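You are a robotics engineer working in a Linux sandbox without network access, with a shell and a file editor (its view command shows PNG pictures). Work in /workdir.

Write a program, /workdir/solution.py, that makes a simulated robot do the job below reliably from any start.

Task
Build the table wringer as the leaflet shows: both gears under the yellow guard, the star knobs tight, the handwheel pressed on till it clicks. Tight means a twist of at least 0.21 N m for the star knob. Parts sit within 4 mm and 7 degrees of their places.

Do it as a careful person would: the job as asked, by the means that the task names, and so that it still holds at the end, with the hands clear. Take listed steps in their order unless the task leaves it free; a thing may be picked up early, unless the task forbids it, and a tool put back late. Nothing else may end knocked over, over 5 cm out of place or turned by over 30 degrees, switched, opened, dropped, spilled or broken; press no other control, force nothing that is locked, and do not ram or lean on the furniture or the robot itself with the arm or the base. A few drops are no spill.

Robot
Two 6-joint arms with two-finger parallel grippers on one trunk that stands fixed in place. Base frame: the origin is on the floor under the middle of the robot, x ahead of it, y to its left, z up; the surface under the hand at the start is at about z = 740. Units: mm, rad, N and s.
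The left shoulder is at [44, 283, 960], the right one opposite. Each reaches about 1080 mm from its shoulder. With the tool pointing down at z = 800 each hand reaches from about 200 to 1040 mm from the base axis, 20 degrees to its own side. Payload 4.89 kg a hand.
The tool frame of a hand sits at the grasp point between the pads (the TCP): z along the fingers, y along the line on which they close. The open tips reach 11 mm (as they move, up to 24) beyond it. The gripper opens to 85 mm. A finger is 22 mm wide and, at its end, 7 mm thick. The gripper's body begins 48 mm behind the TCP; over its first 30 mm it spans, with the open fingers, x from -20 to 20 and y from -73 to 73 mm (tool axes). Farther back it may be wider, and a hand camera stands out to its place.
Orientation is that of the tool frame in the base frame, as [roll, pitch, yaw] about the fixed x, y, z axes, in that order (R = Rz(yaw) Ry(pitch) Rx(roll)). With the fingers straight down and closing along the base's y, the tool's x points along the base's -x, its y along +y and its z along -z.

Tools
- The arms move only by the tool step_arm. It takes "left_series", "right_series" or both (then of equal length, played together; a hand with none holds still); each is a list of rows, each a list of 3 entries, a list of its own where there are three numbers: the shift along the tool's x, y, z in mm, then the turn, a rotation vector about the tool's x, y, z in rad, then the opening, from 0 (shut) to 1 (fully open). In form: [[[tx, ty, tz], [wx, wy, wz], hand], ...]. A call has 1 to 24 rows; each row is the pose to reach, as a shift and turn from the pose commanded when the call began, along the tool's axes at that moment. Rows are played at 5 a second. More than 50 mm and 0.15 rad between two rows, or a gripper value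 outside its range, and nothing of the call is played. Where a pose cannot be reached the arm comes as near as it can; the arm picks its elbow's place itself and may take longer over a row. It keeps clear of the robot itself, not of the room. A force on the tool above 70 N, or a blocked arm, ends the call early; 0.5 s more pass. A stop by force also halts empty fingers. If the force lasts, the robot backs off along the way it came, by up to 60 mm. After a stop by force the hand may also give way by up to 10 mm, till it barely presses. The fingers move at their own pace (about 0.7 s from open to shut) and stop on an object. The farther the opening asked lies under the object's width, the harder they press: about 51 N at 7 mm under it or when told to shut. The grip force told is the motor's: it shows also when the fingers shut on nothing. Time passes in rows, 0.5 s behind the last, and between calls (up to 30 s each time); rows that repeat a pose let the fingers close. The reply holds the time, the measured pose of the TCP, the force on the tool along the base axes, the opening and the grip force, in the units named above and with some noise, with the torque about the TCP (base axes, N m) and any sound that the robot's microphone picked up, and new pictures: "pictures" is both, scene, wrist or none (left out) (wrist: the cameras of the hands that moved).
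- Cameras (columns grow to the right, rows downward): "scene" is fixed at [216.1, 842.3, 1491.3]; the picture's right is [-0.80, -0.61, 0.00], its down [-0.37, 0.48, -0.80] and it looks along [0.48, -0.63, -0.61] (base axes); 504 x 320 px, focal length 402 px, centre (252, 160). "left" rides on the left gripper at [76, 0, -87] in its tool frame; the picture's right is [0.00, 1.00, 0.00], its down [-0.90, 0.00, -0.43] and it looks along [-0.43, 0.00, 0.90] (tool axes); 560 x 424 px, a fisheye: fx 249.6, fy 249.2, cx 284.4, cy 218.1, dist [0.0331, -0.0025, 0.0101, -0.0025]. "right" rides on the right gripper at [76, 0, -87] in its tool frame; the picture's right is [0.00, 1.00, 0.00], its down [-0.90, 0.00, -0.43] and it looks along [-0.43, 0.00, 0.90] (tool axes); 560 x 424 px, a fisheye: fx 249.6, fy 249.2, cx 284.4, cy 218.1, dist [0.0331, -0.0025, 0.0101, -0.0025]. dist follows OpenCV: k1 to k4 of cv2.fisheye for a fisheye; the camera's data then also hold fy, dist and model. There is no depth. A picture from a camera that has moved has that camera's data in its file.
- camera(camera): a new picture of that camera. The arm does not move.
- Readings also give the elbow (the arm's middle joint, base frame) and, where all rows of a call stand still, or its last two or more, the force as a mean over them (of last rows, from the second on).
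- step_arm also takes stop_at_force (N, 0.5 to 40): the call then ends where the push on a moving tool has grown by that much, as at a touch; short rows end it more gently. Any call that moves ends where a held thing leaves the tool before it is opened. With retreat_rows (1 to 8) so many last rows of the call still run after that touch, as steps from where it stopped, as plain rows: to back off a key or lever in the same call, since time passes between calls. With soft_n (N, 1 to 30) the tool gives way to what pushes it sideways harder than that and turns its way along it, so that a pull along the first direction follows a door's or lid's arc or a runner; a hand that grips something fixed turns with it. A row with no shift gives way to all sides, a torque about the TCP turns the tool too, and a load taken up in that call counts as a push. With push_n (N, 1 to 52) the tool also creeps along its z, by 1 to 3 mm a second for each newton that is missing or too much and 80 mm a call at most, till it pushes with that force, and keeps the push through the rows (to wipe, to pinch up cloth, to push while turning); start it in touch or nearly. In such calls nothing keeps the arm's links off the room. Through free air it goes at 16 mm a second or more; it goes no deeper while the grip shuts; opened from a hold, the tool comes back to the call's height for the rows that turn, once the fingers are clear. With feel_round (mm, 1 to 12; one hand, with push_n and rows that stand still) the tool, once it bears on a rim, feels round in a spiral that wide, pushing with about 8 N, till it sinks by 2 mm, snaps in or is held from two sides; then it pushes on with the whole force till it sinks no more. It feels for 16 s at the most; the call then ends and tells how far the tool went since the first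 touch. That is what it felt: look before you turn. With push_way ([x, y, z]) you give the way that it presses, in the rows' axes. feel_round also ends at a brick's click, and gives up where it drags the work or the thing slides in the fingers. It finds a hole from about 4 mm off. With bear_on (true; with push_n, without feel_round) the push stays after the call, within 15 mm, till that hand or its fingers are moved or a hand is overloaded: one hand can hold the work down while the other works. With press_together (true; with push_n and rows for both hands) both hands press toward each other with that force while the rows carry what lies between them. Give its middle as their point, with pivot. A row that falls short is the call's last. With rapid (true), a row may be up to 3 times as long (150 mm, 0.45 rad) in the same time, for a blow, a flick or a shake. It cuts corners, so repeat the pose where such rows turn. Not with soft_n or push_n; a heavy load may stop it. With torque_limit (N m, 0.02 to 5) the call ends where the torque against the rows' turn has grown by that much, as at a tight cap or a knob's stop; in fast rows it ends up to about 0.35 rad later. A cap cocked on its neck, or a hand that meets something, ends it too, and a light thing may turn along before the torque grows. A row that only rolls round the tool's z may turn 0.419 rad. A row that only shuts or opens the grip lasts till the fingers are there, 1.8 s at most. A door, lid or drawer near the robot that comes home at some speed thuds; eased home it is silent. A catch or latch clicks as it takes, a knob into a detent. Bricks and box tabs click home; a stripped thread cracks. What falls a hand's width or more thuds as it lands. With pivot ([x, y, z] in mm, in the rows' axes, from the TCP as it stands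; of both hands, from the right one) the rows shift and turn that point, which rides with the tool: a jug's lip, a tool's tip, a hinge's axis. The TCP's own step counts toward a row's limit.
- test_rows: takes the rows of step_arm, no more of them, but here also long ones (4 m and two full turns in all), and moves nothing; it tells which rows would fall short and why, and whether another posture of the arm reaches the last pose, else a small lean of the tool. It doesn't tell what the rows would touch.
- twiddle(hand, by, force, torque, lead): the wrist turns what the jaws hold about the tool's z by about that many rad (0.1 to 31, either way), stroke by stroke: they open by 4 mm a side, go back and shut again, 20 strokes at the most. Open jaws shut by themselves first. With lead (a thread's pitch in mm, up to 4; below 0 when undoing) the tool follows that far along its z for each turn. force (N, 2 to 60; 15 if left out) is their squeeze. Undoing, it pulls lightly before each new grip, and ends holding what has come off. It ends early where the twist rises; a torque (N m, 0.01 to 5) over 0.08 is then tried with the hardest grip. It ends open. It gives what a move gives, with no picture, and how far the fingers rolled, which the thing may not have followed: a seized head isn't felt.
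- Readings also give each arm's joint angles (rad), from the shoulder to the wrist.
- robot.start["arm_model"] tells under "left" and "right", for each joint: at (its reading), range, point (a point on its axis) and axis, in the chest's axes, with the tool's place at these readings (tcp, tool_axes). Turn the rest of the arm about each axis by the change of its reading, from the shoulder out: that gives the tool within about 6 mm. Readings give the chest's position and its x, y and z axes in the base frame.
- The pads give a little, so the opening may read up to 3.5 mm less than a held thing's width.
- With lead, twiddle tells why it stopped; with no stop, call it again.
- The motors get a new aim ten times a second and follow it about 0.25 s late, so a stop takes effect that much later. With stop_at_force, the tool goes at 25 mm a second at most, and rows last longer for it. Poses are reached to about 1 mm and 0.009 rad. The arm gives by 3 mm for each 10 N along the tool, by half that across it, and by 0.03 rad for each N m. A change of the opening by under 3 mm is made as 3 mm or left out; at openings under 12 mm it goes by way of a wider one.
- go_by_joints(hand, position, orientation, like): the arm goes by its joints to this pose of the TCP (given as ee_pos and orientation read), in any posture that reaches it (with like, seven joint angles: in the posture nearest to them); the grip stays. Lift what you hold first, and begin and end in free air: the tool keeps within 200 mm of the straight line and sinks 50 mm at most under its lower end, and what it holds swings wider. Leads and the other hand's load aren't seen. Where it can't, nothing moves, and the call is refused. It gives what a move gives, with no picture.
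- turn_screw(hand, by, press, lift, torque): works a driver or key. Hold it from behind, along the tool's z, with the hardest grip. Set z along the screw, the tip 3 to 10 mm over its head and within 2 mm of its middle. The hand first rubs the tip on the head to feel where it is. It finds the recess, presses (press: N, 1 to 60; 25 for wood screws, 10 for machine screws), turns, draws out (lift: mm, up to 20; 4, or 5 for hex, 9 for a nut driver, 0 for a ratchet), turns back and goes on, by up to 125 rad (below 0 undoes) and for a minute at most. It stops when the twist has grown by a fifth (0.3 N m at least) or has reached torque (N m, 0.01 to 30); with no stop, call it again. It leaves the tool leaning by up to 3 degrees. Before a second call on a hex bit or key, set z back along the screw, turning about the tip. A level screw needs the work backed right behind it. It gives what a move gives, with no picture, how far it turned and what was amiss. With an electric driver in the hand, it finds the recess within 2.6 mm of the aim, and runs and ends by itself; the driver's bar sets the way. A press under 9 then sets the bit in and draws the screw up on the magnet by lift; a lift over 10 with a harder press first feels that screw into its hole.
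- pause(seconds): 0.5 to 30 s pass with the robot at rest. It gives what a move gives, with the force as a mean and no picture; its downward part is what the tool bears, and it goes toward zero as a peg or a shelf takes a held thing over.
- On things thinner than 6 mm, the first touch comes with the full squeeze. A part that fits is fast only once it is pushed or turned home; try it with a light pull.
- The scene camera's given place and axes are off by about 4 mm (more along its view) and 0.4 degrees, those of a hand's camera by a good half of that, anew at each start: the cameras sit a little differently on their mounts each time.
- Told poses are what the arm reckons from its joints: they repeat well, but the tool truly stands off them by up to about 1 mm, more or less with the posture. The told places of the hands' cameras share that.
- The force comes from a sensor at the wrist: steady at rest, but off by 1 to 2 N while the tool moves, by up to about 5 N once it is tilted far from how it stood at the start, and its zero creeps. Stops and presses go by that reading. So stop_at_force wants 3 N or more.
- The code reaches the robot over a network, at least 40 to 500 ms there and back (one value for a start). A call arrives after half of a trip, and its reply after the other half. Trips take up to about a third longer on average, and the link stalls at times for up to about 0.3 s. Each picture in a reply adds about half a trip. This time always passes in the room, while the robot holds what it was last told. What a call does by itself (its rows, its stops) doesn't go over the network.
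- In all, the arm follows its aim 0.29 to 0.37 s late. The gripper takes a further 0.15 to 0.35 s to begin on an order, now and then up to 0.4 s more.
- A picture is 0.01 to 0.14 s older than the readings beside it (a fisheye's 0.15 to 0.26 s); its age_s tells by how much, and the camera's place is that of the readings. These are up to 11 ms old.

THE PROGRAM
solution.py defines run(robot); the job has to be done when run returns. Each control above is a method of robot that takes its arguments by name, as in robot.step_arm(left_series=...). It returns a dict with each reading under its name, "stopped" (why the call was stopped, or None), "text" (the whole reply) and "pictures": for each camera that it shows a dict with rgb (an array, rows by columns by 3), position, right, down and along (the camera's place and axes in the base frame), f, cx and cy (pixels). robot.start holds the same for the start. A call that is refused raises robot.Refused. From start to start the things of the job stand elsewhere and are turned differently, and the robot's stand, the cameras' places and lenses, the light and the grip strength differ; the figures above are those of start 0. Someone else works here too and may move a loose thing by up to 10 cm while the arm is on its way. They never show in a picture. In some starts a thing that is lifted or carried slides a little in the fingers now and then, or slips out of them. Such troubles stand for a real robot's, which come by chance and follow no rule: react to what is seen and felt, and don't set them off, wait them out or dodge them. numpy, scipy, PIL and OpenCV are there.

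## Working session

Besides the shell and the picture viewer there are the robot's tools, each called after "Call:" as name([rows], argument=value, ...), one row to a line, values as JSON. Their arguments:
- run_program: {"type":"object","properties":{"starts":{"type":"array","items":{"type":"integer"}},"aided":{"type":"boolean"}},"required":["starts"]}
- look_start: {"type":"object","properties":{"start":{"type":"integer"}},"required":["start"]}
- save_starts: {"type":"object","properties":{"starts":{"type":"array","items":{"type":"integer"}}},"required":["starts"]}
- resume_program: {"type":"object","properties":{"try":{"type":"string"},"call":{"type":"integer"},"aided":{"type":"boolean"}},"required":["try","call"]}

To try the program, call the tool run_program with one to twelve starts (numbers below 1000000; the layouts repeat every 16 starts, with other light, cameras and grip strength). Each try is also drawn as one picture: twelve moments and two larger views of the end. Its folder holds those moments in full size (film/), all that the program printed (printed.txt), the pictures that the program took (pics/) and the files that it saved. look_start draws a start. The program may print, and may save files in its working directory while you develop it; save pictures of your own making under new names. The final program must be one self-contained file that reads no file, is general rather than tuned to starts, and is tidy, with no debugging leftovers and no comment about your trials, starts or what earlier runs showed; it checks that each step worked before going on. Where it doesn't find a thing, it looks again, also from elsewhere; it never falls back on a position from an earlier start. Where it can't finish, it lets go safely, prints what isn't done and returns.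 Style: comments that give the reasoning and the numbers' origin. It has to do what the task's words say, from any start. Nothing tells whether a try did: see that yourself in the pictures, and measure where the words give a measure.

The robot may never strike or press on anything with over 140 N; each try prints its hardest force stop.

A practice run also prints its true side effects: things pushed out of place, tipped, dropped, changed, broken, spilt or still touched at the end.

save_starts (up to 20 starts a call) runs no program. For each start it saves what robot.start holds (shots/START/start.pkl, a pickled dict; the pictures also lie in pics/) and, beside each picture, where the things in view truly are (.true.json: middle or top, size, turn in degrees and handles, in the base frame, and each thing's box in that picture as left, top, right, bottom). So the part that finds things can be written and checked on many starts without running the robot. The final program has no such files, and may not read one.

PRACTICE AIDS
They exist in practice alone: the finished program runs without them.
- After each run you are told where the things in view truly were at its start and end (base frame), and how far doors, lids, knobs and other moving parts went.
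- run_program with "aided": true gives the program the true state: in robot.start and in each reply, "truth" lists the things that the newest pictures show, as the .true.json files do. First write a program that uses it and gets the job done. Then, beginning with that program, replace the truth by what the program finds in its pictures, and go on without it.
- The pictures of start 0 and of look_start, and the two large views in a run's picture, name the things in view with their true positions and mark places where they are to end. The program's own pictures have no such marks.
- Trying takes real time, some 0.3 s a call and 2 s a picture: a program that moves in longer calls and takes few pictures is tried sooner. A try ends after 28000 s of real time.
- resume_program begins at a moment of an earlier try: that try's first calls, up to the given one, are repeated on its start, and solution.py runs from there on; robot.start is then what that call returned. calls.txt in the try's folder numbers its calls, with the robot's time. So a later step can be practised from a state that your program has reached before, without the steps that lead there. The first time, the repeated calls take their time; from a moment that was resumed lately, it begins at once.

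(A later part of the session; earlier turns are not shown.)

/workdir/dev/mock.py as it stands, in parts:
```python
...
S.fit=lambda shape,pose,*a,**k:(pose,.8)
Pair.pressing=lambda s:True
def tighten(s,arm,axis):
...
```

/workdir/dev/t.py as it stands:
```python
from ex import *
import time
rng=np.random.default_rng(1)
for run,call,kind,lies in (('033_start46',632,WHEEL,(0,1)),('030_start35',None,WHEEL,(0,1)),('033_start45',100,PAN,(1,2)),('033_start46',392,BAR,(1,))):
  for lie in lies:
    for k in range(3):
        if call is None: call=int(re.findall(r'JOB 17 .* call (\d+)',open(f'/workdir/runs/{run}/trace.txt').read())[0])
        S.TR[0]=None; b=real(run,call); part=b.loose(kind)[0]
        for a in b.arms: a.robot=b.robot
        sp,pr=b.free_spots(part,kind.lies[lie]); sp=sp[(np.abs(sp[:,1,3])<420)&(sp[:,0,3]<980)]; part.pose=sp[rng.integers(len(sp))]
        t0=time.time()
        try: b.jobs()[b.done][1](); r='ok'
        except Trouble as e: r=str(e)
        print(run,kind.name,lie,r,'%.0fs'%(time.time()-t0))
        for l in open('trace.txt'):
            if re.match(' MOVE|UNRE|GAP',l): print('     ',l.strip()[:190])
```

```bash
cd /workdir/dev; sed -i "s/^Pair.pressing=/Bench.sight_load=lambda *a:None; Bench.seek=lambda s,p,v:setattr(p,'hints',[])\nPair.pressing=/" mock.py; time python t.py 2>&1 | tail -90
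```

```text
033_start46 handwheel 0 ok 3s
      MOVE handwheel left cost 6.4 from [791.7, 354.8, 754.9, -58.1, -75.7, -58.1] to [728.6, 292.2, 879.6, 15.8, -58.1, 61.2] leans 0 37 skew 0
      MOVE handwheel right cost 1.6 from [728.6, 292.2, 879.6, 15.8, -58.1, 61.2] to [839.0, 124.2, 804.9, -38.9, -39.3, 84.3] leans 57 50 skew 0
033_start46 handwheel 0 ok 3s
      MOVE handwheel left cost 6.3 from [821.7, 204.8, 754.9, -23.5, -87.8, -23.5] to [728.6, 292.2, 879.6, 15.8, -58.1, 61.2] leans 0 37 skew 0
      MOVE handwheel right cost 1.6 from [728.6, 292.2, 879.6, 15.8, -58.1, 61.2] to [839.0, 124.2, 804.9, -38.9, -39.3, 84.3] leans 57 50 skew 0
033_start46 handwheel 0 ok 3s
      MOVE handwheel left cost 6.3 from [881.7, 384.8, 754.9, -35.2, -84.9, -35.2] to [728.6, 292.2, 879.6, 15.8, -58.1, 61.2] leans 0 37 skew 0
      MOVE handwheel right cost 1.6 from [728.6, 292.2, 879.6, 15.8, -58.1, 61.2] to [839.0, 124.2, 804.9, -38.9, -39.3, 84.3] leans 57 50 skew 0
033_start46 handwheel 1 ok 3s
      MOVE handwheel left cost 6.8 from [941.7, 414.8, 767.4, -105.4, 58.0, 119.3] to [736.3, 306.2, 899.6, 72.5, -16.6, -135.4] leans 21 28 skew 0
      MOVE handwheel right cost 1.6 from [736.3, 306.2, 899.6, 72.5, -16.6, -135.4] to [839.0, 124.2, 804.9, -38.9, -39.3, 84.3] leans 56 50 skew 0
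033_start46 handwheel 1 ok 26s
      MOVE handwheel right cost 6.6 from [701.7, -395.2, 767.4, 32.8, 83.8, 0.0] to [718.6, 295.6, 894.6, -5.8, 20.2, 21.5] leans 21 69 skew 0
      MOVE handwheel left cost 1.6 from [718.6, 295.6, 894.6, -5.8, 20.2, 21.5] to [839.0, 124.2, 804.9, -38.9, -39.3, 84.3] leans 21 50 skew 0
033_start46 handwheel 1 ok 3s
      MOVE handwheel left cost 6.7 from [701.7, 414.8, 767.4, -65.4, 81.8, 90.7] to [734.1, 296.7, 901.9, 103.2, 46.2, -135.3] leans 21 24 skew 0
      MOVE handwheel right cost 1.6 from [734.1, 296.6, 901.9, 103.2, 46.2, -135.3] to [839.0, 124.2, 804.9, -38.9, -39.3, 84.3] leans 80 50 skew 0
030_start35 handwheel 0 ok 13s
      MOVE handwheel left cost 6.6 from [940.7, 291.9, 754.9, -11.8, -89.4, -11.8] to [724.4, 291.3, 882.0, 4.1, -41.6, 49.3] leans 25 28 skew 0
      MOVE handwheel right cost 1.6 from [724.4, 291.4, 882.1, 4.1, -41.6, 49.3] to [853.9, -152.0, 805.0, 38.1, -40.6, -86.9] leans 40 50 skew 0
030_start35 handwheel 0 ok 13s
      MOVE handwheel left cost 6.9 from [970.7, 261.9, 754.9, -90.7, -52.4, -90.7] to [724.4, 291.3, 882.0, 4.1, -41.6, 49.3] leans 25 37 skew 0
      MOVE handwheel right cost 1.6 from [724.4, 291.3, 882.1, 4.1, -41.6, 49.3] to [853.9, -152.0, 805.0, 38.1, -40.6, -86.9] leans 40 50 skew 0
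030_start35 handwheel 0 ok 14s
      MOVE handwheel left cost 6.5 from [760.7, 231.9, 754.9, -90.7, -52.4, -90.7] to [724.4, 291.3, 882.0, 4.1, -41.6, 49.3] leans 0 52 skew 0
      MOVE handwheel right cost 1.6 from [724.4, 291.3, 882.0, 4.1, -41.6, 49.3] to [853.9, -152.0, 805.0, 38.1, -40.6, -86.9] leans 40 50 skew 0
030_start35 handwheel 1 ok 26s
      MOVE handwheel left cost 6.5 from [790.7, 291.9, 767.4, -26.6, 91.7, 58.1] to [721.4, -291.6, 895.0, 16.1, 18.5, -45.0] leans 21 67 skew 0
      MOVE handwheel right cost 1.6 from [721.3, -291.6, 895.0, 16.1, 18.5, -45.0] to [853.9, -152.0, 805.0, 38.1, -40.6, -86.9] leans 24 50 skew 0
030_start35 handwheel 1 no grip brings a handwheel to its place 2s
030_start35 handwheel 1 ok 15s
      MOVE handwheel left cost 6.6 from [820.7, 381.9, 767.4, 97.1, 28.1, -80.2] to [831.9, 307.3, 900.6, 77.5, 2.2, -110.7] leans 21 36 skew 0
      MOVE handwheel right cost 1.6 from [831.9, 307.3, 900.6, 77.5, 2.2, -110.7] to [853.9, -152.0, 805.0, 38.1, -40.6, -86.9] leans 64 50 skew 0
033_start45 drip pan 1 ok 14s
      MOVE drip pan left cost 7.3 from [780.7, 302.1, 768.0, -90.0, -0.0, -0.0] to [735.4, 303.8, 885.4, 68.4, 42.8, -154.2] leans 30 45 skew 0
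      MOVE drip pan right cost 1.3 from [735.4, 303.8, 885.4, 68.4, 42.8, -154.2] to [822.2, 1.9, 754.0, 0.0, 0.0, 88.7] leans 47 10 skew 0
033_start45 drip pan 1 ok 16s
      MOVE drip pan left cost 7.2 from [930.7, 332.1, 768.0, -61.5, -80.2, 80.2] to [733.9, 304.3, 884.4, -11.8, -53.8, 112.9] leans 30 45 skew 0
      MOVE drip pan right cost 1.3 from [733.9, 304.3, 884.4, -11.8, -53.8, 112.9] to [822.2, 1.9, 754.0, 0.0, 0.0, 88.7] leans 50 10 skew 0
033_start45 drip pan 1 ok 21s
      MOVE drip pan right cost 7.2 from [780.7, -207.9, 768.0, -90.0, -0.0, -0.0] to [729.9, 294.8, 884.0, -40.4, -8.7, -25.3] leans 0 54 skew 0
      MOVE drip pan left cost 1.3 from [729.9, 294.7, 884.0, -40.4, -8.7, -25.3] to [822.2, 1.9, 754.0, 0.0, 0.0, 88.7] leans 38 10 skew 0
033_start45 drip pan 2 ok 9s
      MOVE drip pan left cost 9.2 from [840.7, 362.1, 756.0, 23.5, 178.5, 0.0] to [732.5, 306.9, 956.8, 64.9, -14.9, -12.5] leans 0 114 skew 0
      MOVE drip pan right cost 1.3 from [732.5, 306.9, 956.8, 64.9, -14.9, -12.5] to [822.2, 1.9, 754.0, 0.0, 0.0, 88.7] leans 68 10 skew 0
033_start45 drip pan 2 ok 10s
      MOVE drip pan left cost 9.4 from [900.7, 302.1, 756.0, 142.8, -109.6, -0.0] to [732.5, 306.9, 956.8, 64.9, -14.9, -12.5] leans 0 114 skew 0
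      MOVE drip pan right cost 1.3 from [732.5, 306.9, 956.8, 64.9, -14.9, -12.5] to [822.2, 1.9, 754.0, 0.0, 0.0, 88.7] leans 68 10 skew 0
033_start45 drip pan 2 ok 10s
      MOVE drip pan left cost 9.2 from [870.7, 362.1, 756.0, 90.0, -155.9, -0.0] to [732.5, 306.9, 956.8, 64.9, -14.9, -12.5] leans 0 114 skew 0
      MOVE drip pan right cost 1.3 from [732.5, 306.9, 956.8, 64.9, -14.9, -12.5] to [822.2, 1.9, 754.0, 0.0, 0.0, 88.7] leans 68 10 skew 0
033_start46 top bar 1 ok 16s
      MOVE top bar left cost 5.9 from [761.7, -275.2, 768.8, -61.5, -80.2, 80.2] to [732.9, 303.2, 885.8, -11.8, -53.8, 112.9] leans 30 45 skew 0
      MOVE top bar right cost 0.1 from [732.9, 303.2, 885.8, -11.8, -53.8, 112.9] to [842.4, -24.2, 889.9, -0.0, -0.0, 90.6] leans 50 10 skew 0
033_start46 top bar 1 ok 12s
      MOVE top bar left cost 6.1 from [671.7, 384.8, 768.8, -69.3, -69.3, 69.3] to [733.1, 302.5, 885.5, -18.1, -46.6, 114.2] leans 30 52 skew 0
      MOVE top bar right cost 0.1 from [733.1, 302.5, 885.5, -18.1, -46.6, 114.2] to [842.4, -24.2, 889.9, -0.0, -0.0, 90.6] leans 44 10 skew 0
033_start46 top bar 1 ok 26s
      MOVE top bar left cost 6.0 from [941.7, 264.8, 768.8, -69.3, 69.3, -69.3] to [729.0, -296.4, 885.3, 18.7, 38.8, -92.1] leans 30 61 skew 0
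      MOVE top bar right cost 0.1 from [729.0, -296.5, 885.3, 18.7, 38.8, -92.1] to [842.4, -24.2, 889.9, -0.0, -0.0, 90.6] leans 29 10 skew 0
real	4m29.611s
user	4m26.775s
sys	0m2.916s
```

```bash
cd /workdir; ls; ls dev dev/src; wc -l dev/src/*.py; ls runs | tail -30
```

```text
__pycache__
dev
pics
runs
shots
solution.py
start0
view
dev:
build.sh
dbg.py
e.py
ed.py
eng.py
ev.py
ev2.py
ex.py
fr.pkl
geo.py
lay.py
lib.py
mm.sh
mock.py
models.py
pf.py
sd.sh
sheet.py
show.py
show2.py
sm.sh
src
src_old
src_v030
src_v032
src_v033
t.py
t2.py
t3.py
t_guard.py
tr.py
trace.txt
views.txt
views_survey13.txt
vw.py
wheels.pkl
x1.py
x2.py
x4.py
xlib.py

dev/src:
10_base.py
20_shapes.py
30_hand.py
40_view.py
50_arm.py
60_parts.py
65_search.py
70_room.py
75_bench.py
80_handling.py
85_build.py
   102 dev/src/10_base.py
   222 dev/src/20_shapes.py
    43 dev/src/30_hand.py
   225 dev/src/40_view.py
   158 dev/src/50_arm.py
   205 dev/src/60_parts.py
   310 dev/src/65_search.py
   272 dev/src/70_room.py
   233 dev/src/75_bench.py
   145 dev/src/80_handling.py
   590 dev/src/85_build.py
  2505 total
024_start31
025_start0
025_start13
025_start2
025_start5
026_start2
027_start2
028_start0
028_start13
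028_start2
028_start5
029_start2
030_start33
030_start35
030_start36
030_start37
030_start38
030_start39
030_start40
030_start41
031_start42
031_start43
032_start34
032_start49
032_start53
032_start56
033_start44
033_start45
033_start46
033_start47
```

```bash
cd /workdir/dev; cat src/10_base.py src/20_shapes.py src/30_hand.py
```

```text
"""Builds the table wringer in the order of its leaflet.

Every part has a small solid model.  The hand cameras find a part by its colour
and then fit the model's edges to the picture; the same models keep the arms
clear of things when grips and paths are chosen.  Lengths are mm, angles rad,
poses 4 x 4 matrices in the base frame.
"""
import collections
import functools
import itertools

import cv2
import numpy as np
from scipy import ndimage
from scipy.spatial import ConvexHull
from scipy.spatial.transform import Rotation

TABLE = 740.0  # height of the table top, from the robot's description
X, Y, Z = np.eye(3)
DEG = np.pi / 180


class Trouble(Exception):
    """A step did not work; it may be tried again."""


# ---------------------------------------------------------------- poses

def shift(*way):
    """A pure shift, given as one vector or as three numbers."""
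    pose = np.eye(4)
    pose[:3, 3] = np.ravel(way)
    return pose


def turn(vector):
    """A pure turn, given as a rotation vector."""
    pose = np.eye(4)
    pose[:3, :3] = cv2.Rodrigues(np.array(vector, float))[0]
    return pose


def inv(pose):
    return np.linalg.inv(pose)


def carry(pose, points):
    """Points given in the frame of a pose, in the frame round it."""
    return points @ pose[:3, :3].T + pose[:3, 3]


def carry_balls(poses, balls):
    """Balls (x, y, z, radius) that ride with a pose, or with each of several."""
    middles = balls[:, :3] @ np.swapaxes(poses[..., :3, :3], -1, -2) + poses[..., None, :3, 3]
    return np.concatenate([middles, np.broadcast_to(balls[:, 3:], (*middles.shape[:-1], 1))], -1)


def twist(pose):
    """A pose as six numbers: its shift and its rotation vector."""
    return np.r_[pose[:3, 3], Rotation.from_matrix(pose[:3, :3]).as_rotvec()]


def untwist(six):
    return shift(six[:3]) @ turn(six[3:])


def about(point, pose):
    """The motion `pose`, with its turn taken about a point."""
    return shift(point) @ pose @ shift(-np.asarray(point))


def on_table(x, y, yaw, height=0.0):
    return shift(x, y, TABLE + height) @ turn(yaw * Z)


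def yaw_of(pose):
    return np.arctan2(pose[1, 0], pose[0, 0])


def norm(vectors):
    return np.linalg.norm(vectors, axis=-1)


def unit(vector):
    return np.asarray(vector) / norm(vector)


def tilt(start, end):
    """The least turn that takes one direction into another."""
    axis = np.cross(start, end)
    return turn(np.arctan2(norm(axis), np.dot(start, end)) * (unit(axis) if norm(axis) > 1e-9 else X))


def between(start, end, step=20.0, angle=0.1, count=None):
    """Poses along the straight way from one pose to another, the first left out."""
    way = twist(inv(start) @ end)
    count = count or int(max(1, np.ceil(norm(way[:3]) / step), np.ceil(norm(way[3:]) / angle)))
    return np.array([start @ untwist(way * (i + 1) / count) for i in range(count)])


DOWN = turn(np.pi * Y)  # the tool pointing down, its camera toward the robot


# ---------------------------------------------------------------- solid models

class Prism:
    """An outline drawn out along an axis.

    A solid one must be convex; it hides what lies behind it and is an obstacle.
    The others only add lines to look for: all edges ("lines") or those of one
    end ("low", "high"), as for the mouth of a hole.
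    """

    colour = None  # unless it differs from the rest of its part

    def __init__(self, outline, low, high, axis="z", role="solid"):
        outline = np.array(outline, float)
        after = np.roll(outline, -1, 0)
        if np.sum(outline[:, 0] * after[:, 1] - outline[:, 1] * after[:, 0]) < 0:
            outline = outline[::-1]
        n = len(outline)
        corners = np.vstack([np.c_[outline, np.full(n, end)] for end in (low, high)])
        sides = np.roll(outline, -1, 0) - outline
        normals = np.c_[sides[:, 1], -sides[:, 0], np.zeros(n)] / norm(sides)[:, None]
        self.offsets = np.r_[np.sum(normals * corners[:n], 1), -low, high]
        order = [0, 1, 2] if axis == "z" else [2, 0, 1]
        self.corners = corners[:, order]
        self.normals = np.vstack([normals, -Z, Z])[:, order]
        self.role = role
        self.edges = []  # two corners and the two faces that meet there
        for i in range(n):
            j = (i + 1) % n
            if role == "low":
                self.edges.append((i, j, n, n))
            elif role == "high":
                self.edges.append((n + i, n + j, n + 1, n + 1))
            else:
                self.edges += [(i, j, i, n), (n + i, n + j, i, n + 1), (j, n + j, i, j)]

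    def painted(self, colour):
        self.colour = colour
        return self

    def unseen(self):
        """Without edges: it only stands in the way."""
        self.edges = []
        return self


def box(xs, ys, zs, role="solid"):
    return Prism([(xs[0], ys[0]), (xs[1], ys[0]), (xs[1], ys[1]), (xs[0], ys[1])], *zs, role=role)


def span(half, middle=0.0):
    return middle - half, middle + half


def rod(radius, ends, at=(0, 0), axis="z", role="solid"):
    n = 16 if radius < 7 else 32
    angles = np.arange(n) * 2 * np.pi / n
    return Prism(np.c_[np.cos(angles), np.sin(angles)] * radius + at, *ends, axis, role)


class Shape:
    """A set of prisms, with points along the edges that a camera can see."""

    def __init__(self, prisms, step=2.0):
        self.solids = [p for p in prisms if p.role == "solid"]
        self.corners = np.vstack([p.corners for p in prisms])
        self.boxes = np.array([(p.corners.min(0), p.corners.max(0)) for p in self.solids])
        self.low, self.high = self.boxes[:, 0].min(0), self.boxes[:, 1].max(0)
        self.middle, self.size = (self.low + self.high) / 2, self.high - self.low
        rows = []
        for prism in prisms:
            for i, j, a, b in prism.edges:
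                way = prism.corners[j] - prism.corners[i]
                count = max(1, round(norm(way) / step))
                rows += [(prism.corners[i] + way * (k + 0.5) / count, way / norm(way),
                          prism.normals[a], prism.normals[b],
                          [prism.role != "solid"] * 3) for k in range(count)]
        points, along, first, second, drawn = np.array(rows, float).transpose(1, 0, 2)
        crease = (np.sum(first * second, 1) < 0.85) | np.all(first == second, 1)
        # Where prisms join, an edge lies buried (solid all round it) or in a flat face (half).
        across = np.cross(along, first)
        solid = sum(self.holds(points + 0.3 * (np.cos(a) * first + np.sin(a) * across)).astype(int)
                    for a in (np.arange(8) + 0.5) * np.pi / 4)
        real = (drawn[:, 0] > 0) | ((solid < 8) & ~(crease & (solid == 4)))
        self.points, self.along, self.first, self.second, self.crease = (
            a[real] for a in (points, along, first, second, crease))

    def underside(self, pose):
        """The height of its lowest point."""
        return carry(pose, self.corners)[:, 2].min()

    def holds(self, points):
        return np.any([np.all(points @ p.normals.T < p.offsets, 1) for p in self.solids], 0)

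    def hides(self, points, eye):
        """Which of the sight lines from the eye to the points pass through a solid."""
        hidden = np.zeros(len(points), bool)
        for prism in self.solids:
            inner = prism.offsets - 0.15  # so that a solid does not hide its own surface
            a, b = points @ prism.normals.T - inner, prism.normals @ eye - inner
            cut = a / np.where(a == b, 1e-9, a - b)
            enters = np.where((a > 0) & (b <= 0), cut, 0).max(1)
            leaves = np.where((a <= 0) & (b > 0), cut, 1).min(1)
            hidden |= ~np.any((a > 0) & (b > 0), 1) & (enters < leaves)
        return hidden

    def outline(self, eye):
        """Indices of the edge points seen from the eye: creases and the rims of round faces."""
        sight = eye - self.points
        a, b = np.sum(sight * self.first, 1) > 0, np.sum(sight * self.second, 1) > 0
        seen = np.flatnonzero(np.where(self.crease, a | b, a != b))
        return seen[~self.hides(self.points[seen], eye)]

    def balls(self):
        """Balls (x, y, z, radius) that together cover the shape's bounding box."""
        counts = np.ceil(self.size / 20).astype(int)
        cell = self.size / counts
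        middles = self.low + (np.array(list(np.ndindex(*counts))) + 0.5) * cell
        return np.c_[middles, np.full(len(middles), norm(cell) / 2)]


# The sizes below were measured on the parts by fitting such models to close pictures.
# The frame's origin is on the table midway between the posts; +x is the handwheel's end.
BOTH = (-1, 1)
POST_X, POST_WIDTH, POST_TOP = 115.0, 13.6, 150.0
STUD_Y, STUD_TOP = 21.4, 175.0
LEG_X, LEG_Y, LEG_TOP = 80.0, 63.0, 74.0
BASE_TOP, SILL = 14.0, 36.0


def frame_shape():
    prisms = [box((-164.5, 134.5), span(79.3), (0, BASE_TOP)),
              box((-157.5, -154.1), span(31.3), (BASE_TOP, 45.4))]  # the pocket's end wall
    for s in BOTH:
        x = s * POST_X
        prisms += [box(span(POST_WIDTH / 2, x), span(13.2), (BASE_TOP, SILL)),
                   box((-154.1, -122.3), span(1.7, s * 29.6), (BASE_TOP, 45.4))]
        for t in BOTH:
            threaded = s != t
            prisms += [box(span(POST_WIDTH / 2, x), span(7.8, t * 21), (BASE_TOP, POST_TOP - 0.5)),
                       rod(3, (POST_TOP - 0.5, STUD_TOP if threaded else 165.5), (x, t * STUD_Y)),
                       Prism([(t * 28.8, BASE_TOP), (t * 54.7, BASE_TOP), (t * 28.8, 59)],
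                             *span(3.9, x), "x"),  # gusset
                       rod(6.4, (BASE_TOP, LEG_TOP), (s * LEG_X, t * LEG_Y)),
                       rod(2.45, (LEG_TOP, 85), (s * LEG_X, t * LEG_Y))]
    return Shape(prisms)


def bronze_shape():
    prisms = [box(span(8), span(12.3), (0, 12)), box(span(7), span(12.3), (12, 16))]
    for s in BOTH:
        prisms += [box(span(2, s * 10), span(17.7), (0, 12)),
                   Prism([(s * 12.3, 16), (s * 6, 16), (s * 12.3, 20)], *span(7), "x")]
    return Shape(prisms, 1.0)


def black_shape():
    prisms = [box(span(8), span(12.4), (6, 19)), rod(3.9, (19, 28.5))]
    for s in BOTH:
        prisms += [box(span(2, s * 10), span(17.7), (8, 19)),
                   Prism([(s * 12.4, 6), (s * 6, 6), (s * 12.4, 0)], *span(7), "x")]
    return Shape(prisms, 1.0)


def spring_shape():
    """The round wire takes the corners off its outline; an unseen core gives the true length."""
    return Shape([rod(0.5, (0, 19.6)).unseen(), rod(8.2, (0.8, 18.8))]
                 + [rod(4.4, (0.8, 18.8), role=end) for end in ("low", "high")], 1.0)


def knob_shape():
    """Six lobes over a boss."""
    angles = np.arange(48) * np.pi / 24
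    radii = 15.3 + 1.6 * np.cos(6 * angles)
    return Shape([Prism(np.c_[np.cos(angles), np.sin(angles)] * radii[:, None], 6.5, 18.7, role="lines"),
                  rod(13.5, (6.5, 18.6)).unseen(), rod(7.5, (0, 6.5)), rod(3.2, (0, 18.7), role="high")], 1.0)


def roller_shape(shaft):
    """Along x, about its axis: body, collars, journals, neck, the wheel's shaft, and the gear."""
    steps = [(14.3, span(107.3)), (12.4, span(122)), (4.5, (-133.5, -122))]
    steps += [(7.5, (122, 133)), (4.3, (133, 150))] * shaft
    return Shape([rod(18, span(100), axis="x"), rod(17.4, (-145, -133.5), axis="x").painted("bronze")]
                 + [rod(radius, ends, axis="x").painted("steel") for radius, ends in steps])


def guard_shape():
    """Open below and toward +x."""
    return Shape([box((-12, -10), span(26), (0, 87)), box(span(12), span(26), (87, 89))]
                 + [box((-10, 12), span(1, s * 25), (0, 87)) for s in BOTH])


def pan_shape():
    return Shape([box(span(95), span(28), (0, 1.5))]
                 + [box(span(95), span(0.75, s * 27.25), (1.5, 16)) for s in BOTH]
                 + [box(span(0.75, s * 94.25), span(26.5), (1.5, 16)) for s in BOTH])


def plate_shape(length, width, height, holes):
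    return Shape([box(span(length / 2), span(width / 2), (0, height))]
                 + [rod(3.5, (0, height), at, role=end) for at in holes for end in ("low", "high")])


def wheel_shape():
    """About its axis x; the hub stands out toward -x, the handle toward +x."""
    return Shape([rod(44, span(6.6), axis="x").unseen(), rod(44.4, span(6.7), axis="x", role="lines"),
                  rod(12.5, (-14.9, 6.4), axis="x"), rod(5.8, (-14.9, 6.4), axis="x", role="low"),
                  rod(6.5, (6.6, 41), (36, -2), axis="x").painted("black")]
                 + [rod(35, span(6.7), axis="x", role=end) for end in ("low", "high")])


PAN_FLOOR = Shape([box(span(95), span(28), (0, 1)).unseen(), box(span(93), span(26), (0, 2), "high")])

# The stands: two ribbed rails under the rollers, two battens under the boards, a grooved block.
ROLLER_REST = Shape([box(span(9.5, s * 69), span(55.7), (0, 13.5)) for s in BOTH]
                    + [box(span(59.5), span(11.5), (0, 4))])
BOARD_REST = Shape([box(span(7, s * 62), span(80), (0, 12)) for s in BOTH]
                   + [box(span(55), span(6), (0, 8))])
WHEEL_REST = Shape([box(span(28), span(50), (0, 24))])


# ---------------------------------------------------------------- the hand's own shape

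FULL_OPENING = 85.0
CAMERA_AT = np.array([76.0, 0.0, -87.0])  # in the tool frame, from the robot's description


def tip_reach(opening):
    """How far the tips stand beyond the TCP: the pads swing on 57 mm links (11 to 24 mm)."""
    return np.sqrt(57.15 ** 2 - (opening / 2 - 5.1) ** 2) - 32.4


def finger_links(opening):
    """The links of the +y finger: both ends (y, z), half thickness and half width along x.

    Measured in pictures that one hand took of the other.
    """
    y, z = opening / 2, tip_reach(opening)
    openings = [0, 24, 60, 85]
    outer = (np.interp(opening, openings, [55, 60, 63, 65]),
             np.interp(opening, openings, [-63, -71, -80, -87]))
    return [((y + 6.3, z - 6.3), (y + 6.3, z - 38), 6.3, 11),
            ((y + 7.5, z - 45), (13, -78), 7, 19.5),
            ((y + 7.5, z - 45), (y + 25, z - 50), 7, 14),
            ((y + 25, z - 50), outer, 7.5, 14),
            (outer, (33, -85), 8, 8)]


@functools.lru_cache(None)
def hand_balls(opening):
    """Balls (x, y, z, radius) in the tool frame that cover fingers, body and camera."""
    balls = []
    for a, b, radius, width in finger_links(opening):
        count = int(norm(np.subtract(a, b)) / 13) + 2
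        for (y, z), s, t in itertools.product(np.linspace(a, b, count), BOTH, BOTH):
            balls.append((s * (width - radius), t * y, z, radius))
    for s, t in itertools.product(BOTH, BOTH):
        balls += [(s * 9, t * 11, -59, 11), (s * 7, t * 28, -84, 14),  # palm
                  (s * 16, t * 16, -116, 17), (-45, s * 6, -101 + t * 9, 13)]  # body, clamp
    balls += [(80, s * 6, -101, 20) for s in BOTH] + [(52, 0, -118, 13)]  # camera on its arm
    balls += [(0, 0, z, 41) for z in range(-140, -280, -27)]
    return np.unique(np.array(balls, float), axis=0)
```

```bash
cd /workdir/dev; cat src/40_view.py src/50_arm.py
```

```text
# ---------------------------------------------------------------- pictures

# Ranges of hue (degrees), saturation and brightness, as the parts look beside the grey table.
COLOURS = {"green": ((95, 180), (0.15, 1), (0, 1.3)),
           "blue": ((195, 230), (0.4, 1), (0.2, 3)),
           "red": ((-20, 18), (0.4, 1), (0.1, 3)),
           "bronze": ((20, 55), (0.45, 1), (0.2, 3)),
           "yellow": ((39, 60), (0.55, 1), (0.45, 3)),
           "wood": ((20, 45), (0.33, 0.72), (0.55, 3)),
           "cream": ((20, 100), (0.045, 0.25), (0.95, 3)),
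           "black": ((-60, 300), (0, 1), (0, 0.65))}


class View:
    """One picture of a hand's fisheye camera, with what is needed to measure in it."""

    def __init__(self, picture, arm):
        self.arm, self.rgb = arm, np.asarray(picture["rgb"])
        self.told = np.eye(4)
        u, _, v = np.linalg.svd(np.array([picture[k] for k in ("right", "down", "along")]).T)
        self.told[:3, :3], self.told[:3, 3] = u @ v, picture["position"]
        self.tool, self.opening = arm.pose, arm.opening
        self.focal = np.array([picture["f"], picture["fy"]])
        self.centre = np.array([picture["cx"], picture["cy"]])
        self.bend = np.r_[np.array(picture["dist"])[::-1], 1]
        self.smooth = cv2.GaussianBlur(self.rgb.astype(np.float32), (0, 0), 0.7)

    @property
    def pose(self):
        return self.told @ self.arm.mount

    @property
    def eye(self):
        return self.pose[:3, 3]

    def pixels(self, points):
        seen = carry(inv(self.pose), points)
        off = norm(seen[..., :2]) + 1e-9
        angle = np.minimum(np.arctan2(off, seen[..., 2]), 1.5)  # the lens ends well before
        bent = angle * np.polyval(self.bend, angle ** 2)
        return self.centre + self.focal * seen[..., :2] * (bent / off)[..., None]

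    def clear(self):
        """Mask of the pixels that show the room: inside the lens circle and off the fingers."""
        mask = np.zeros(self.rgb.shape[:2], np.uint8)
        cv2.circle(mask, tuple(self.centre.astype(int).tolist()), int(self.focal[0] * 1.1), 1, -1)
        mask[:4] = mask[-4:] = mask[:, :4] = mask[:, -4:] = 0
        palm = ((0, -60), (0, -90), 14, 20)
        for (a, b, radius, width), s in itertools.product(
                finger_links(self.opening) + [palm, ((15, -62), (30, -90), 13, 20)], BOTH):
            ends = np.linspace(a, b, 4)
            for pair in zip(ends, ends[1:]):
                corners = np.array([(i * width, s * (y + j * radius), z + k * radius)
                                    for y, z in pair for i in BOTH for j in BOTH for k in BOTH])
                hull = cv2.convexHull(self.pixels(carry(self.tool, corners)).astype(np.int32))
                cv2.fillConvexPoly(mask, hull, 0)
        return cv2.erode(mask, np.ones((5, 5), np.uint8)).astype(np.float32)

    def shows(self, points):
        return sample(self.clear, self.pixels(points)) > 0.99

    def tones(self):
        """Hue, saturation and brightness of each pixel, taking the table round it as white."""
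        def terms(pixels):  # lamps and lens shade the table smoothly
            u, v = np.moveaxis((pixels - self.centre) / self.focal, -1, 0)
            return np.stack([np.ones_like(u), u, v, u * u, u * v, v * v], -1)
        ground = ground_grid(TABLE, 15.0)[5:-7, 7:-7].reshape(-1, 3)
        pixels = self.pixels(ground[self.shows(ground)])
        logs = np.log(sample(self.smooth, pixels) + 1)
        tints = logs - logs.mean(1, keepdims=True)
        miss = norm(tints - np.median(tints, 0))
        grey = miss <= max(0.05, np.median(miss))  # most of what lies there is bare table
        pixels, logs = pixels[grey], logs[grey]
        white = np.median(logs, 0)
        for share in (70, 80, 80):
            miss = norm(logs - white)
            bare = miss <= np.percentile(miss, share)
            factors = np.linalg.lstsq(terms(pixels[bare]), logs[bare], rcond=None)[0]
            white = terms(pixels) @ factors
        everywhere = np.indices(self.rgb.shape[1::-1]).T
        white = np.exp(np.clip(terms(everywhere) @ factors, white.min(0), white.max(0)))
        tones = cv2.cvtColor((self.smooth / white).astype(np.float32), cv2.COLOR_RGB2HSV)
        tones[..., 0] = (tones[..., 0] + 60) % 360 - 60  # so that red is one range
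        return tones

    def coloured(self, colour):
        """Mask of the pixels of a colour.  Steel mirrors the table; its rims show as thin lines."""
        if colour == "steel":
            bright, patch = np.log(self.tones[..., 2] + 0.05), np.ones((5, 5), np.uint8)
            lines = (cv2.morphologyEx(bright, cv2.MORPH_CLOSE, patch)
                     - cv2.morphologyEx(bright, cv2.MORPH_OPEN, patch))
            return (cv2.blur(lines, (3, 3)) > 0.07) & (self.tones[..., 1] < 0.25)
        low, high = np.array(COLOURS[colour]).T
        return np.all((self.tones >= low) & (self.tones <= high), 2)

    def covered(self, things, margin=2, colour=None):
        """Mask of the pixels that things take up, or their solids of one colour, with a margin."""
        mask = np.zeros(self.rgb.shape[:2], np.uint8)
        for thing in things:
            for prism in thing.shape.solids:
                if colour not in (None, prism.colour or thing.colour):
                    continue
                corners = carry(thing.pose, prism.corners)
                # The lens bends long edges, so points along them go into the hull too.
                points = [np.linspace(corners, np.roll(corners, k, 0), 5) for k in (1, len(corners) // 2)]
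                hull = cv2.convexHull(self.pixels(np.reshape(points, (-1, 3))).round().astype(np.int32))
                cv2.fillConvexPoly(mask, hull, 1)
        return cv2.dilate(mask, np.ones((2 * margin + 1,) * 2, np.uint8)) > 0

    def outlined(self, things, margin, screens):
        """Mask of the pixels within a margin of the things' visible edges."""
        mask = np.zeros(self.rgb.shape[:2], np.uint8)
        for thing in things:
            edges = thing.shape.points[visible_edges(thing.shape, thing.pose, self, screens)]
            mask[tuple(self.pixels(carry(thing.pose, edges)).round().astype(int).T[::-1])] = 1
        return cv2.dilate(mask, np.ones((2 * margin + 1,) * 2, np.uint8)) > 0

    def edges_near(self, pixels, normals, reach):
        """Offset along each normal of the likeliest edge within reach, and its contrast."""
        steps = np.arange(-reach - 1, reach + 1.01, 0.5)
        lines = pixels[:, None] + steps[None, :, None] * normals[:, None]
        aside = (normals[:, ::-1] * [1, -1])[:, None]
        colours = sum(sample(self.smooth, lines + k * aside, cv2.INTER_CUBIC) for k in (-1, 0, 1))
        change = (colours[:, 2:] - colours[:, :-2]) / 3
        grey = change.mean(2, keepdims=True)
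        # A change of hue counts more than one of brightness, which shadows make too.
        contrast = np.sqrt(grey[..., 0] ** 2 + 3 * np.sum((change - grey) ** 2, 2))
        before, at, after = contrast[:, :-2], contrast[:, 1:-1], contrast[:, 2:]
        steps = steps[2:-2]
        merit = (np.sqrt(np.minimum(at, 40)) * np.exp(-0.85 * (steps / reach) ** 2)
                 * ((at >= after) & (at > before)))
        best = np.arange(len(pixels)), merit.argmax(1)
        before, at, after = before[best], at[best], after[best]
        fine = np.clip((before - after) / np.minimum(before - 2 * at + after, -1e-6), -1, 1)
        return steps[best[1]] + fine / 4, at * (merit[best] > 0)


def ground_grid(height, step):
    """Points on a level plane over the part of the table that the arms can reach."""
    x, y = np.meshgrid(np.arange(570, 1160, step), np.arange(-705, 705, step), indexing="ij")
    return np.dstack([x, y, np.full(x.shape, height)])


def sample(image, pixels, how=cv2.INTER_LINEAR):
    """The image's values at an array of pixel places; zero outside it."""
    if not pixels.size:
        return np.zeros(pixels.shape[:-1] + image.shape[2:], np.float32)
    places = pixels.reshape(len(pixels), -1, 2).astype(np.float32)
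    return cv2.remap(image, places, None, how).reshape(pixels.shape[:-1] + image.shape[2:])


def visible_edges(shape, pose, view, screens):
    """Indices of a shape's edge points that a view shows; screens are things that may hide them."""
    seen = shape.outline(carry(inv(pose), view.eye))
    points = carry(pose, shape.points[seen])
    keep = view.shows(points) & (points[:, 2] > TABLE + 0.5)  # shadows blur a foot's edge
    for thing in screens:
        back = inv(thing.pose)
        keep[keep] = ~thing.shape.hides(carry(back, points[keep]), carry(back, view.eye))
    return seen[keep]


def edge_offsets(shape, pose, view, seen, reach):
    """For edge points: place, pixels to the picture's edge, weight, and pixels per mm of shift."""
    points = carry(pose, shape.points[seen])
    pixels = view.pixels(points)
    slopes = (view.pixels(points[:, None] + 0.1 * np.eye(3)) - pixels[:, None]) / 0.1
    along = np.einsum("ni,nij->nj", shape.along[seen] @ pose[:3, :3].T, slopes)
    length = norm(along) + 1e-9
    normals = along[:, ::-1] * [1, -1] / length[:, None]
    offsets, contrast = view.edges_near(pixels, normals, reach)
    # Faint edges count less, and so do points that crowd into the same pixel.
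    share = np.minimum(1, length)
    return (points, offsets, share, np.clip((contrast - 2) / 15, 0, 1),
            np.einsum("nij,nj->ni", slopes, normals))


def fit(shape, pose, views, doubt, reaches=(6, 4, 2.5, 1.5), screens=(), axes=None, mount=False):
    """Moves a shape till its edges lie on those of the pictures.

    `doubt` is how far off the pose may be: three shifts and three turns, along and about
    `axes` (else the base's axes through the shape).  With `mount`, the place of the
    camera on the hand is fitted too.  Gives the pose and the share of edges found.
    """
    if axes is None:
        axes = shift(carry(pose, shape.middle))
    mount_doubt = [2.5] * 3 + [0.005] * 3  # from the robot's description
    scale = np.r_[doubt, mount_doubt] if mount else np.array(doubt, float)
    moved, found = np.zeros(len(scale)), 0.0
    if mount:
        moved[6:] = twist(views[0].arm.mount) / scale[6:]
    start = inv(axes) @ pose
    for number, reach in enumerate(reaches):
        if number % 2 == 0:
            seen = [visible_edges(shape, pose, view, screens) for view in views]
        rows = []
        for view, indices in zip(views, seen):
            if len(indices) < 5:
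                continue
            points, offsets, share, weight, pull = edge_offsets(shape, pose, view, indices, reach)
            columns = []
            for frame, sign in [(axes, 1), (view.pose, -1)][:1 + mount]:
                local = sign * pull @ frame[:3, :3]
                columns += [local, np.cross(carry(inv(frame), points), local)]
            rows.append(np.column_stack([offsets, share, weight] + columns))
        if not rows:
            return pose, 0.0
        rows = np.vstack(rows)
        offsets, share, weight, slopes = rows[:, 0], rows[:, 1], rows[:, 2], rows[:, 3:] * scale
        step = np.zeros(len(scale))
        for _ in range(8):  # least squares, with less and less say for edges that do not fit
            miss = offsets - slopes @ step
            weighted = slopes.T * (0.5 * share * weight / (1 + (4 * miss / reach) ** 2))
            step = np.linalg.solve(weighted @ slopes + np.eye(len(scale)),
                                   weighted @ offsets - moved)
        moved += step
        pose = axes @ untwist(moved[:6] * scale[:6]) @ start
        if mount:
            views[0].arm.mount = untwist(moved[6:] * scale[6:])
        found = np.average(np.sqrt(weight) * (np.abs(miss) < 1), weights=share + 1e-9)
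    return pose, found


# ---------------------------------------------------------------- one arm

class Arm:
    """Readings, kinematics and plain moves of one arm."""

    def __init__(self, robot, side):
        self.robot, self.side = robot, side
        self.mount = np.eye(4)  # correction to the camera's told place
        self.load, self.in_hand = None, None  # the part held, and its pose in the tool frame
        self.asked = FULL_OPENING  # the opening that goes with every row
        self.clicks = 0  # how many were heard during this arm's moves
        self.read(robot.start)
        model = robot.start["arm_model"][side]
        points, axes = np.array(model["point"]), np.array(model["axis"])
        self.ranges = np.delete(model["range"], 2, 0)  # the third joint is a fixed one
        self.foot = robot.start["chest position"] + points[0] @ robot.start["chest axes"]
        self.sense = np.sign(axes[0, 2])  # the two arms mirror each other
        flat = points - np.outer(points @ axes[1], axes[1])
        self.upper, self.fore = norm(flat[3] - flat[1]), norm(flat[4] - flat[3])
        self.wrist = (points[6] - points[5]) @ axes[5] * -self.sense
        self.hand = (model["tcp"] - points[5]) @ np.array(model["tool_axes"][2])
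        self.aside = (points[6] - points[0]) @ axes[1]

    def read(self, reply):
        self.stopped = reply.get("stopped")
        self.clicks += any(sound in str(reply.get("heard")) for sound in ("snap", "click"))
        self.pose = shift(reply[self.side + "_ee_pos"])
        self.pose[:3, :3] = Rotation.from_euler("xyz", reply[self.side + "_orientation"]).as_matrix()
        self.force = np.array(reply[self.side + "_contact_force"])
        self.moment = np.array(reply[self.side + "_moment"])
        self.opening = float(np.clip(reply[self.side + "_opening"], 0, FULL_OPENING))
        self.squeeze = reply[self.side + "_gripper_force"]
        if self.load:
            self.load.pose = self.pose @ self.in_hand

    # The shoulder turns an upright plane in which upper arm, forearm and the first wrist
    # link move; the hand stands off that plane by `aside`.  So the joints have a closed form.

    def joints(self, poses, checked=True):
        """Joint angles for tool poses, elbow up; if `checked`, NaN where the arm cannot take a pose."""
        across, along = poses[..., :3, 0], poses[..., :3, 2]
        centre = poses[..., :3, 3] - self.hand * along - self.foot
        with np.errstate(invalid="ignore"):
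            heading = (np.arctan2(centre[..., 1], centre[..., 0])
                       - np.arcsin(self.aside / norm(centre[..., :2])))
            ahead, left = plane_axes(heading)
            pitch = np.arctan2(-np.sum(along * ahead, -1), -along[..., 2])
            link = ahead * np.cos(pitch)[..., None] - Z * np.sin(pitch)[..., None]
            end = centre - self.wrist * link
            out, up = np.sum(end * ahead, -1), end[..., 2]
            bend = (out ** 2 + up ** 2 - self.upper ** 2 - self.fore ** 2) / (2 * self.upper * self.fore)
            elbow = np.arccos(bend if checked else np.clip(bend, -1, 1))
            lift = np.arctan2(out, up) - np.arctan2(self.fore * np.sin(elbow),
                                                    self.upper + self.fore * np.cos(elbow))
            lean = np.arcsin(np.sum(along * left, -1))
            roll = np.arctan2(np.sum(across * np.cross(link, along), -1), -np.sum(across * link, -1))
            joints = np.stack([self.sense * heading, lift, elbow, lift + elbow - pitch,
                               np.pi / 2 - self.sense * lean, self.sense * roll], -1)
            # A lean of 90 degrees lines up two wrist joints, where the arm cannot steer.
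            good = (np.all((joints > self.ranges[:, 0] + 0.05) & (joints < self.ranges[:, 1] - 0.05), -1)
                    & (np.abs(lean) < 76 * DEG))
        return np.where(good[..., None], joints, np.nan) if checked else joints

    def skeleton(self, joints):
        """Tool poses for rows of joint angles, and balls that cover the forearm and wrist."""
        q = joints.T[..., None]
        ahead, left = plane_axes(self.sense * joints[:, 0])
        pitch, lean, roll = q[1] + q[2] - q[3], self.sense * (np.pi / 2 - q[4]), self.sense * q[5]
        elbow = self.foot + self.upper * (np.sin(q[1]) * ahead + np.cos(q[1]) * Z)
        end = elbow + self.fore * (np.sin(q[1] + q[2]) * ahead + np.cos(q[1] + q[2]) * Z)
        link = ahead * np.cos(pitch) - Z * np.sin(pitch)
        along = (-Z * np.cos(pitch) - ahead * np.sin(pitch)) * np.cos(lean) + left * np.sin(lean)
        across = -link * np.cos(roll) + np.cross(link, along) * np.sin(roll)
        corner = end + self.aside * left
        centre = corner + self.wrist * link
        poses = np.tile(np.eye(4), (len(joints), 1, 1))
        poses[:, :3] = np.stack([across, np.cross(along, across), along,
                                 centre + self.hand * along], -1)
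        outward = -np.sign(self.aside) * left
        middles = np.concatenate([np.linspace(elbow, end, 10), np.linspace(end + 22 * outward, corner, 5),
                                  np.linspace(corner - 22 * link, centre, 4)]).transpose(1, 0, 2)
        return poses, np.dstack([middles, np.full(middles.shape[:2], 46.0)])  # the links' radius

    def balls(self, joints, opening, loaded=False):
        """Balls over arm and hand, and over what it holds if `loaded`, for rows of joint angles."""
        poses, links = self.skeleton(joints)
        riders = hand_balls(round(opening))
        if loaded and self.load:
            riders = np.vstack([riders, carry_balls(self.in_hand, self.load.shape.balls)])
        return np.concatenate([carry_balls(poses, riders), links], 1)

    def strain(self, poses):
        """How awkward poses are for the arm: 0 is easy, 1 poor, infinity out of reach."""
        joints = self.joints(poses)
        elbow, lean, roll = joints[..., 2], joints[..., 4] - np.pi / 2, joints[..., 5]
        strain = (np.maximum(0, (0.7 - elbow) / 0.4) ** 2  # a straight elbow leaves no room to adjust
                  + np.maximum(0, np.abs(lean) / 0.5 - 1) ** 2 / 2 + (roll / np.pi) ** 4)
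        return np.where((elbow > 0.25) & (np.abs(roll) < 2.95), strain, np.inf)

    def behind(self, tool):
        """From where the empty hand comes to a grip: 65 mm back along its fingers, if in reach."""
        for distance in (65, 50, 35):
            pose = tool @ shift(-Z * distance)
            if self.joints(pose)[2] > 0.3:
                break
        return pose

    def rows(self, poses, origin=None):
        """Rows for step_arm.  Counting them from the measured pose makes up for the arm's sag."""
        back = inv(self.pose if origin is None else origin)
        return [[six[:3].tolist(), six[3:].tolist(), self.asked / FULL_OPENING]
                for six in (twist(back @ pose) for pose in poses)]

    def play(self, poses, **options):
        """Runs through poses, a row each; says whether the last was reached."""
        return play_together([self], [poses], **options)

    def line(self, pose, step=20.0, **options):
        return self.play(between(self.pose, pose, step), **options)

    def push(self, way, force, rows=5, **options):
        """Presses along a direction in the room, following whatever gives."""
        self.play([self.pose] * rows, push_n=force, push_way=(way @ self.pose[:3, :3]).tolist(), **options)

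    def grip(self, opening):
        self.asked = float(np.clip(opening, 0, FULL_OPENING))
        self.play([self.pose])

    def holds(self):
        """Whether something keeps the fingers from the opening asked."""
        return self.opening > self.asked + 2.5 and self.squeeze > 10

    def look(self):
        return View(self.robot.camera(camera=self.side)["pictures"][self.side], self)


def play_together(arms, ways, origin=None, **options):
    """Runs arms through equally many poses each; says whether the last was reached."""
    for first in range(0, len(ways[0]), 20):  # 20 rows stay under a half turn
        series = {arm.side + "_series": arm.rows(way[first:first + 20], origin) for arm, way in zip(arms, ways)}
        reply = arms[0].robot.step_arm(**series, **options)
        for arm in arms:
            arm.read(reply)
            if arm.load and not arm.holds():  # the grip may only have faltered
                arm.read(arm.robot.pause(seconds=1))
            if arm.load and not arm.holds():
                raise Trouble(f"the {arm.load.kind.name} slipped out of the hand")
        if reply["stopped"] or any("out of reach" in key for key in reply):
            return False
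    return True


def plane_axes(heading):
    """The level directions along and to the left of a heading."""
    cos, sin, zero = np.cos(heading), np.sin(heading), np.zeros_like(heading)
    return np.stack([cos, sin, zero], -1), np.stack([-sin, cos, zero], -1)
```

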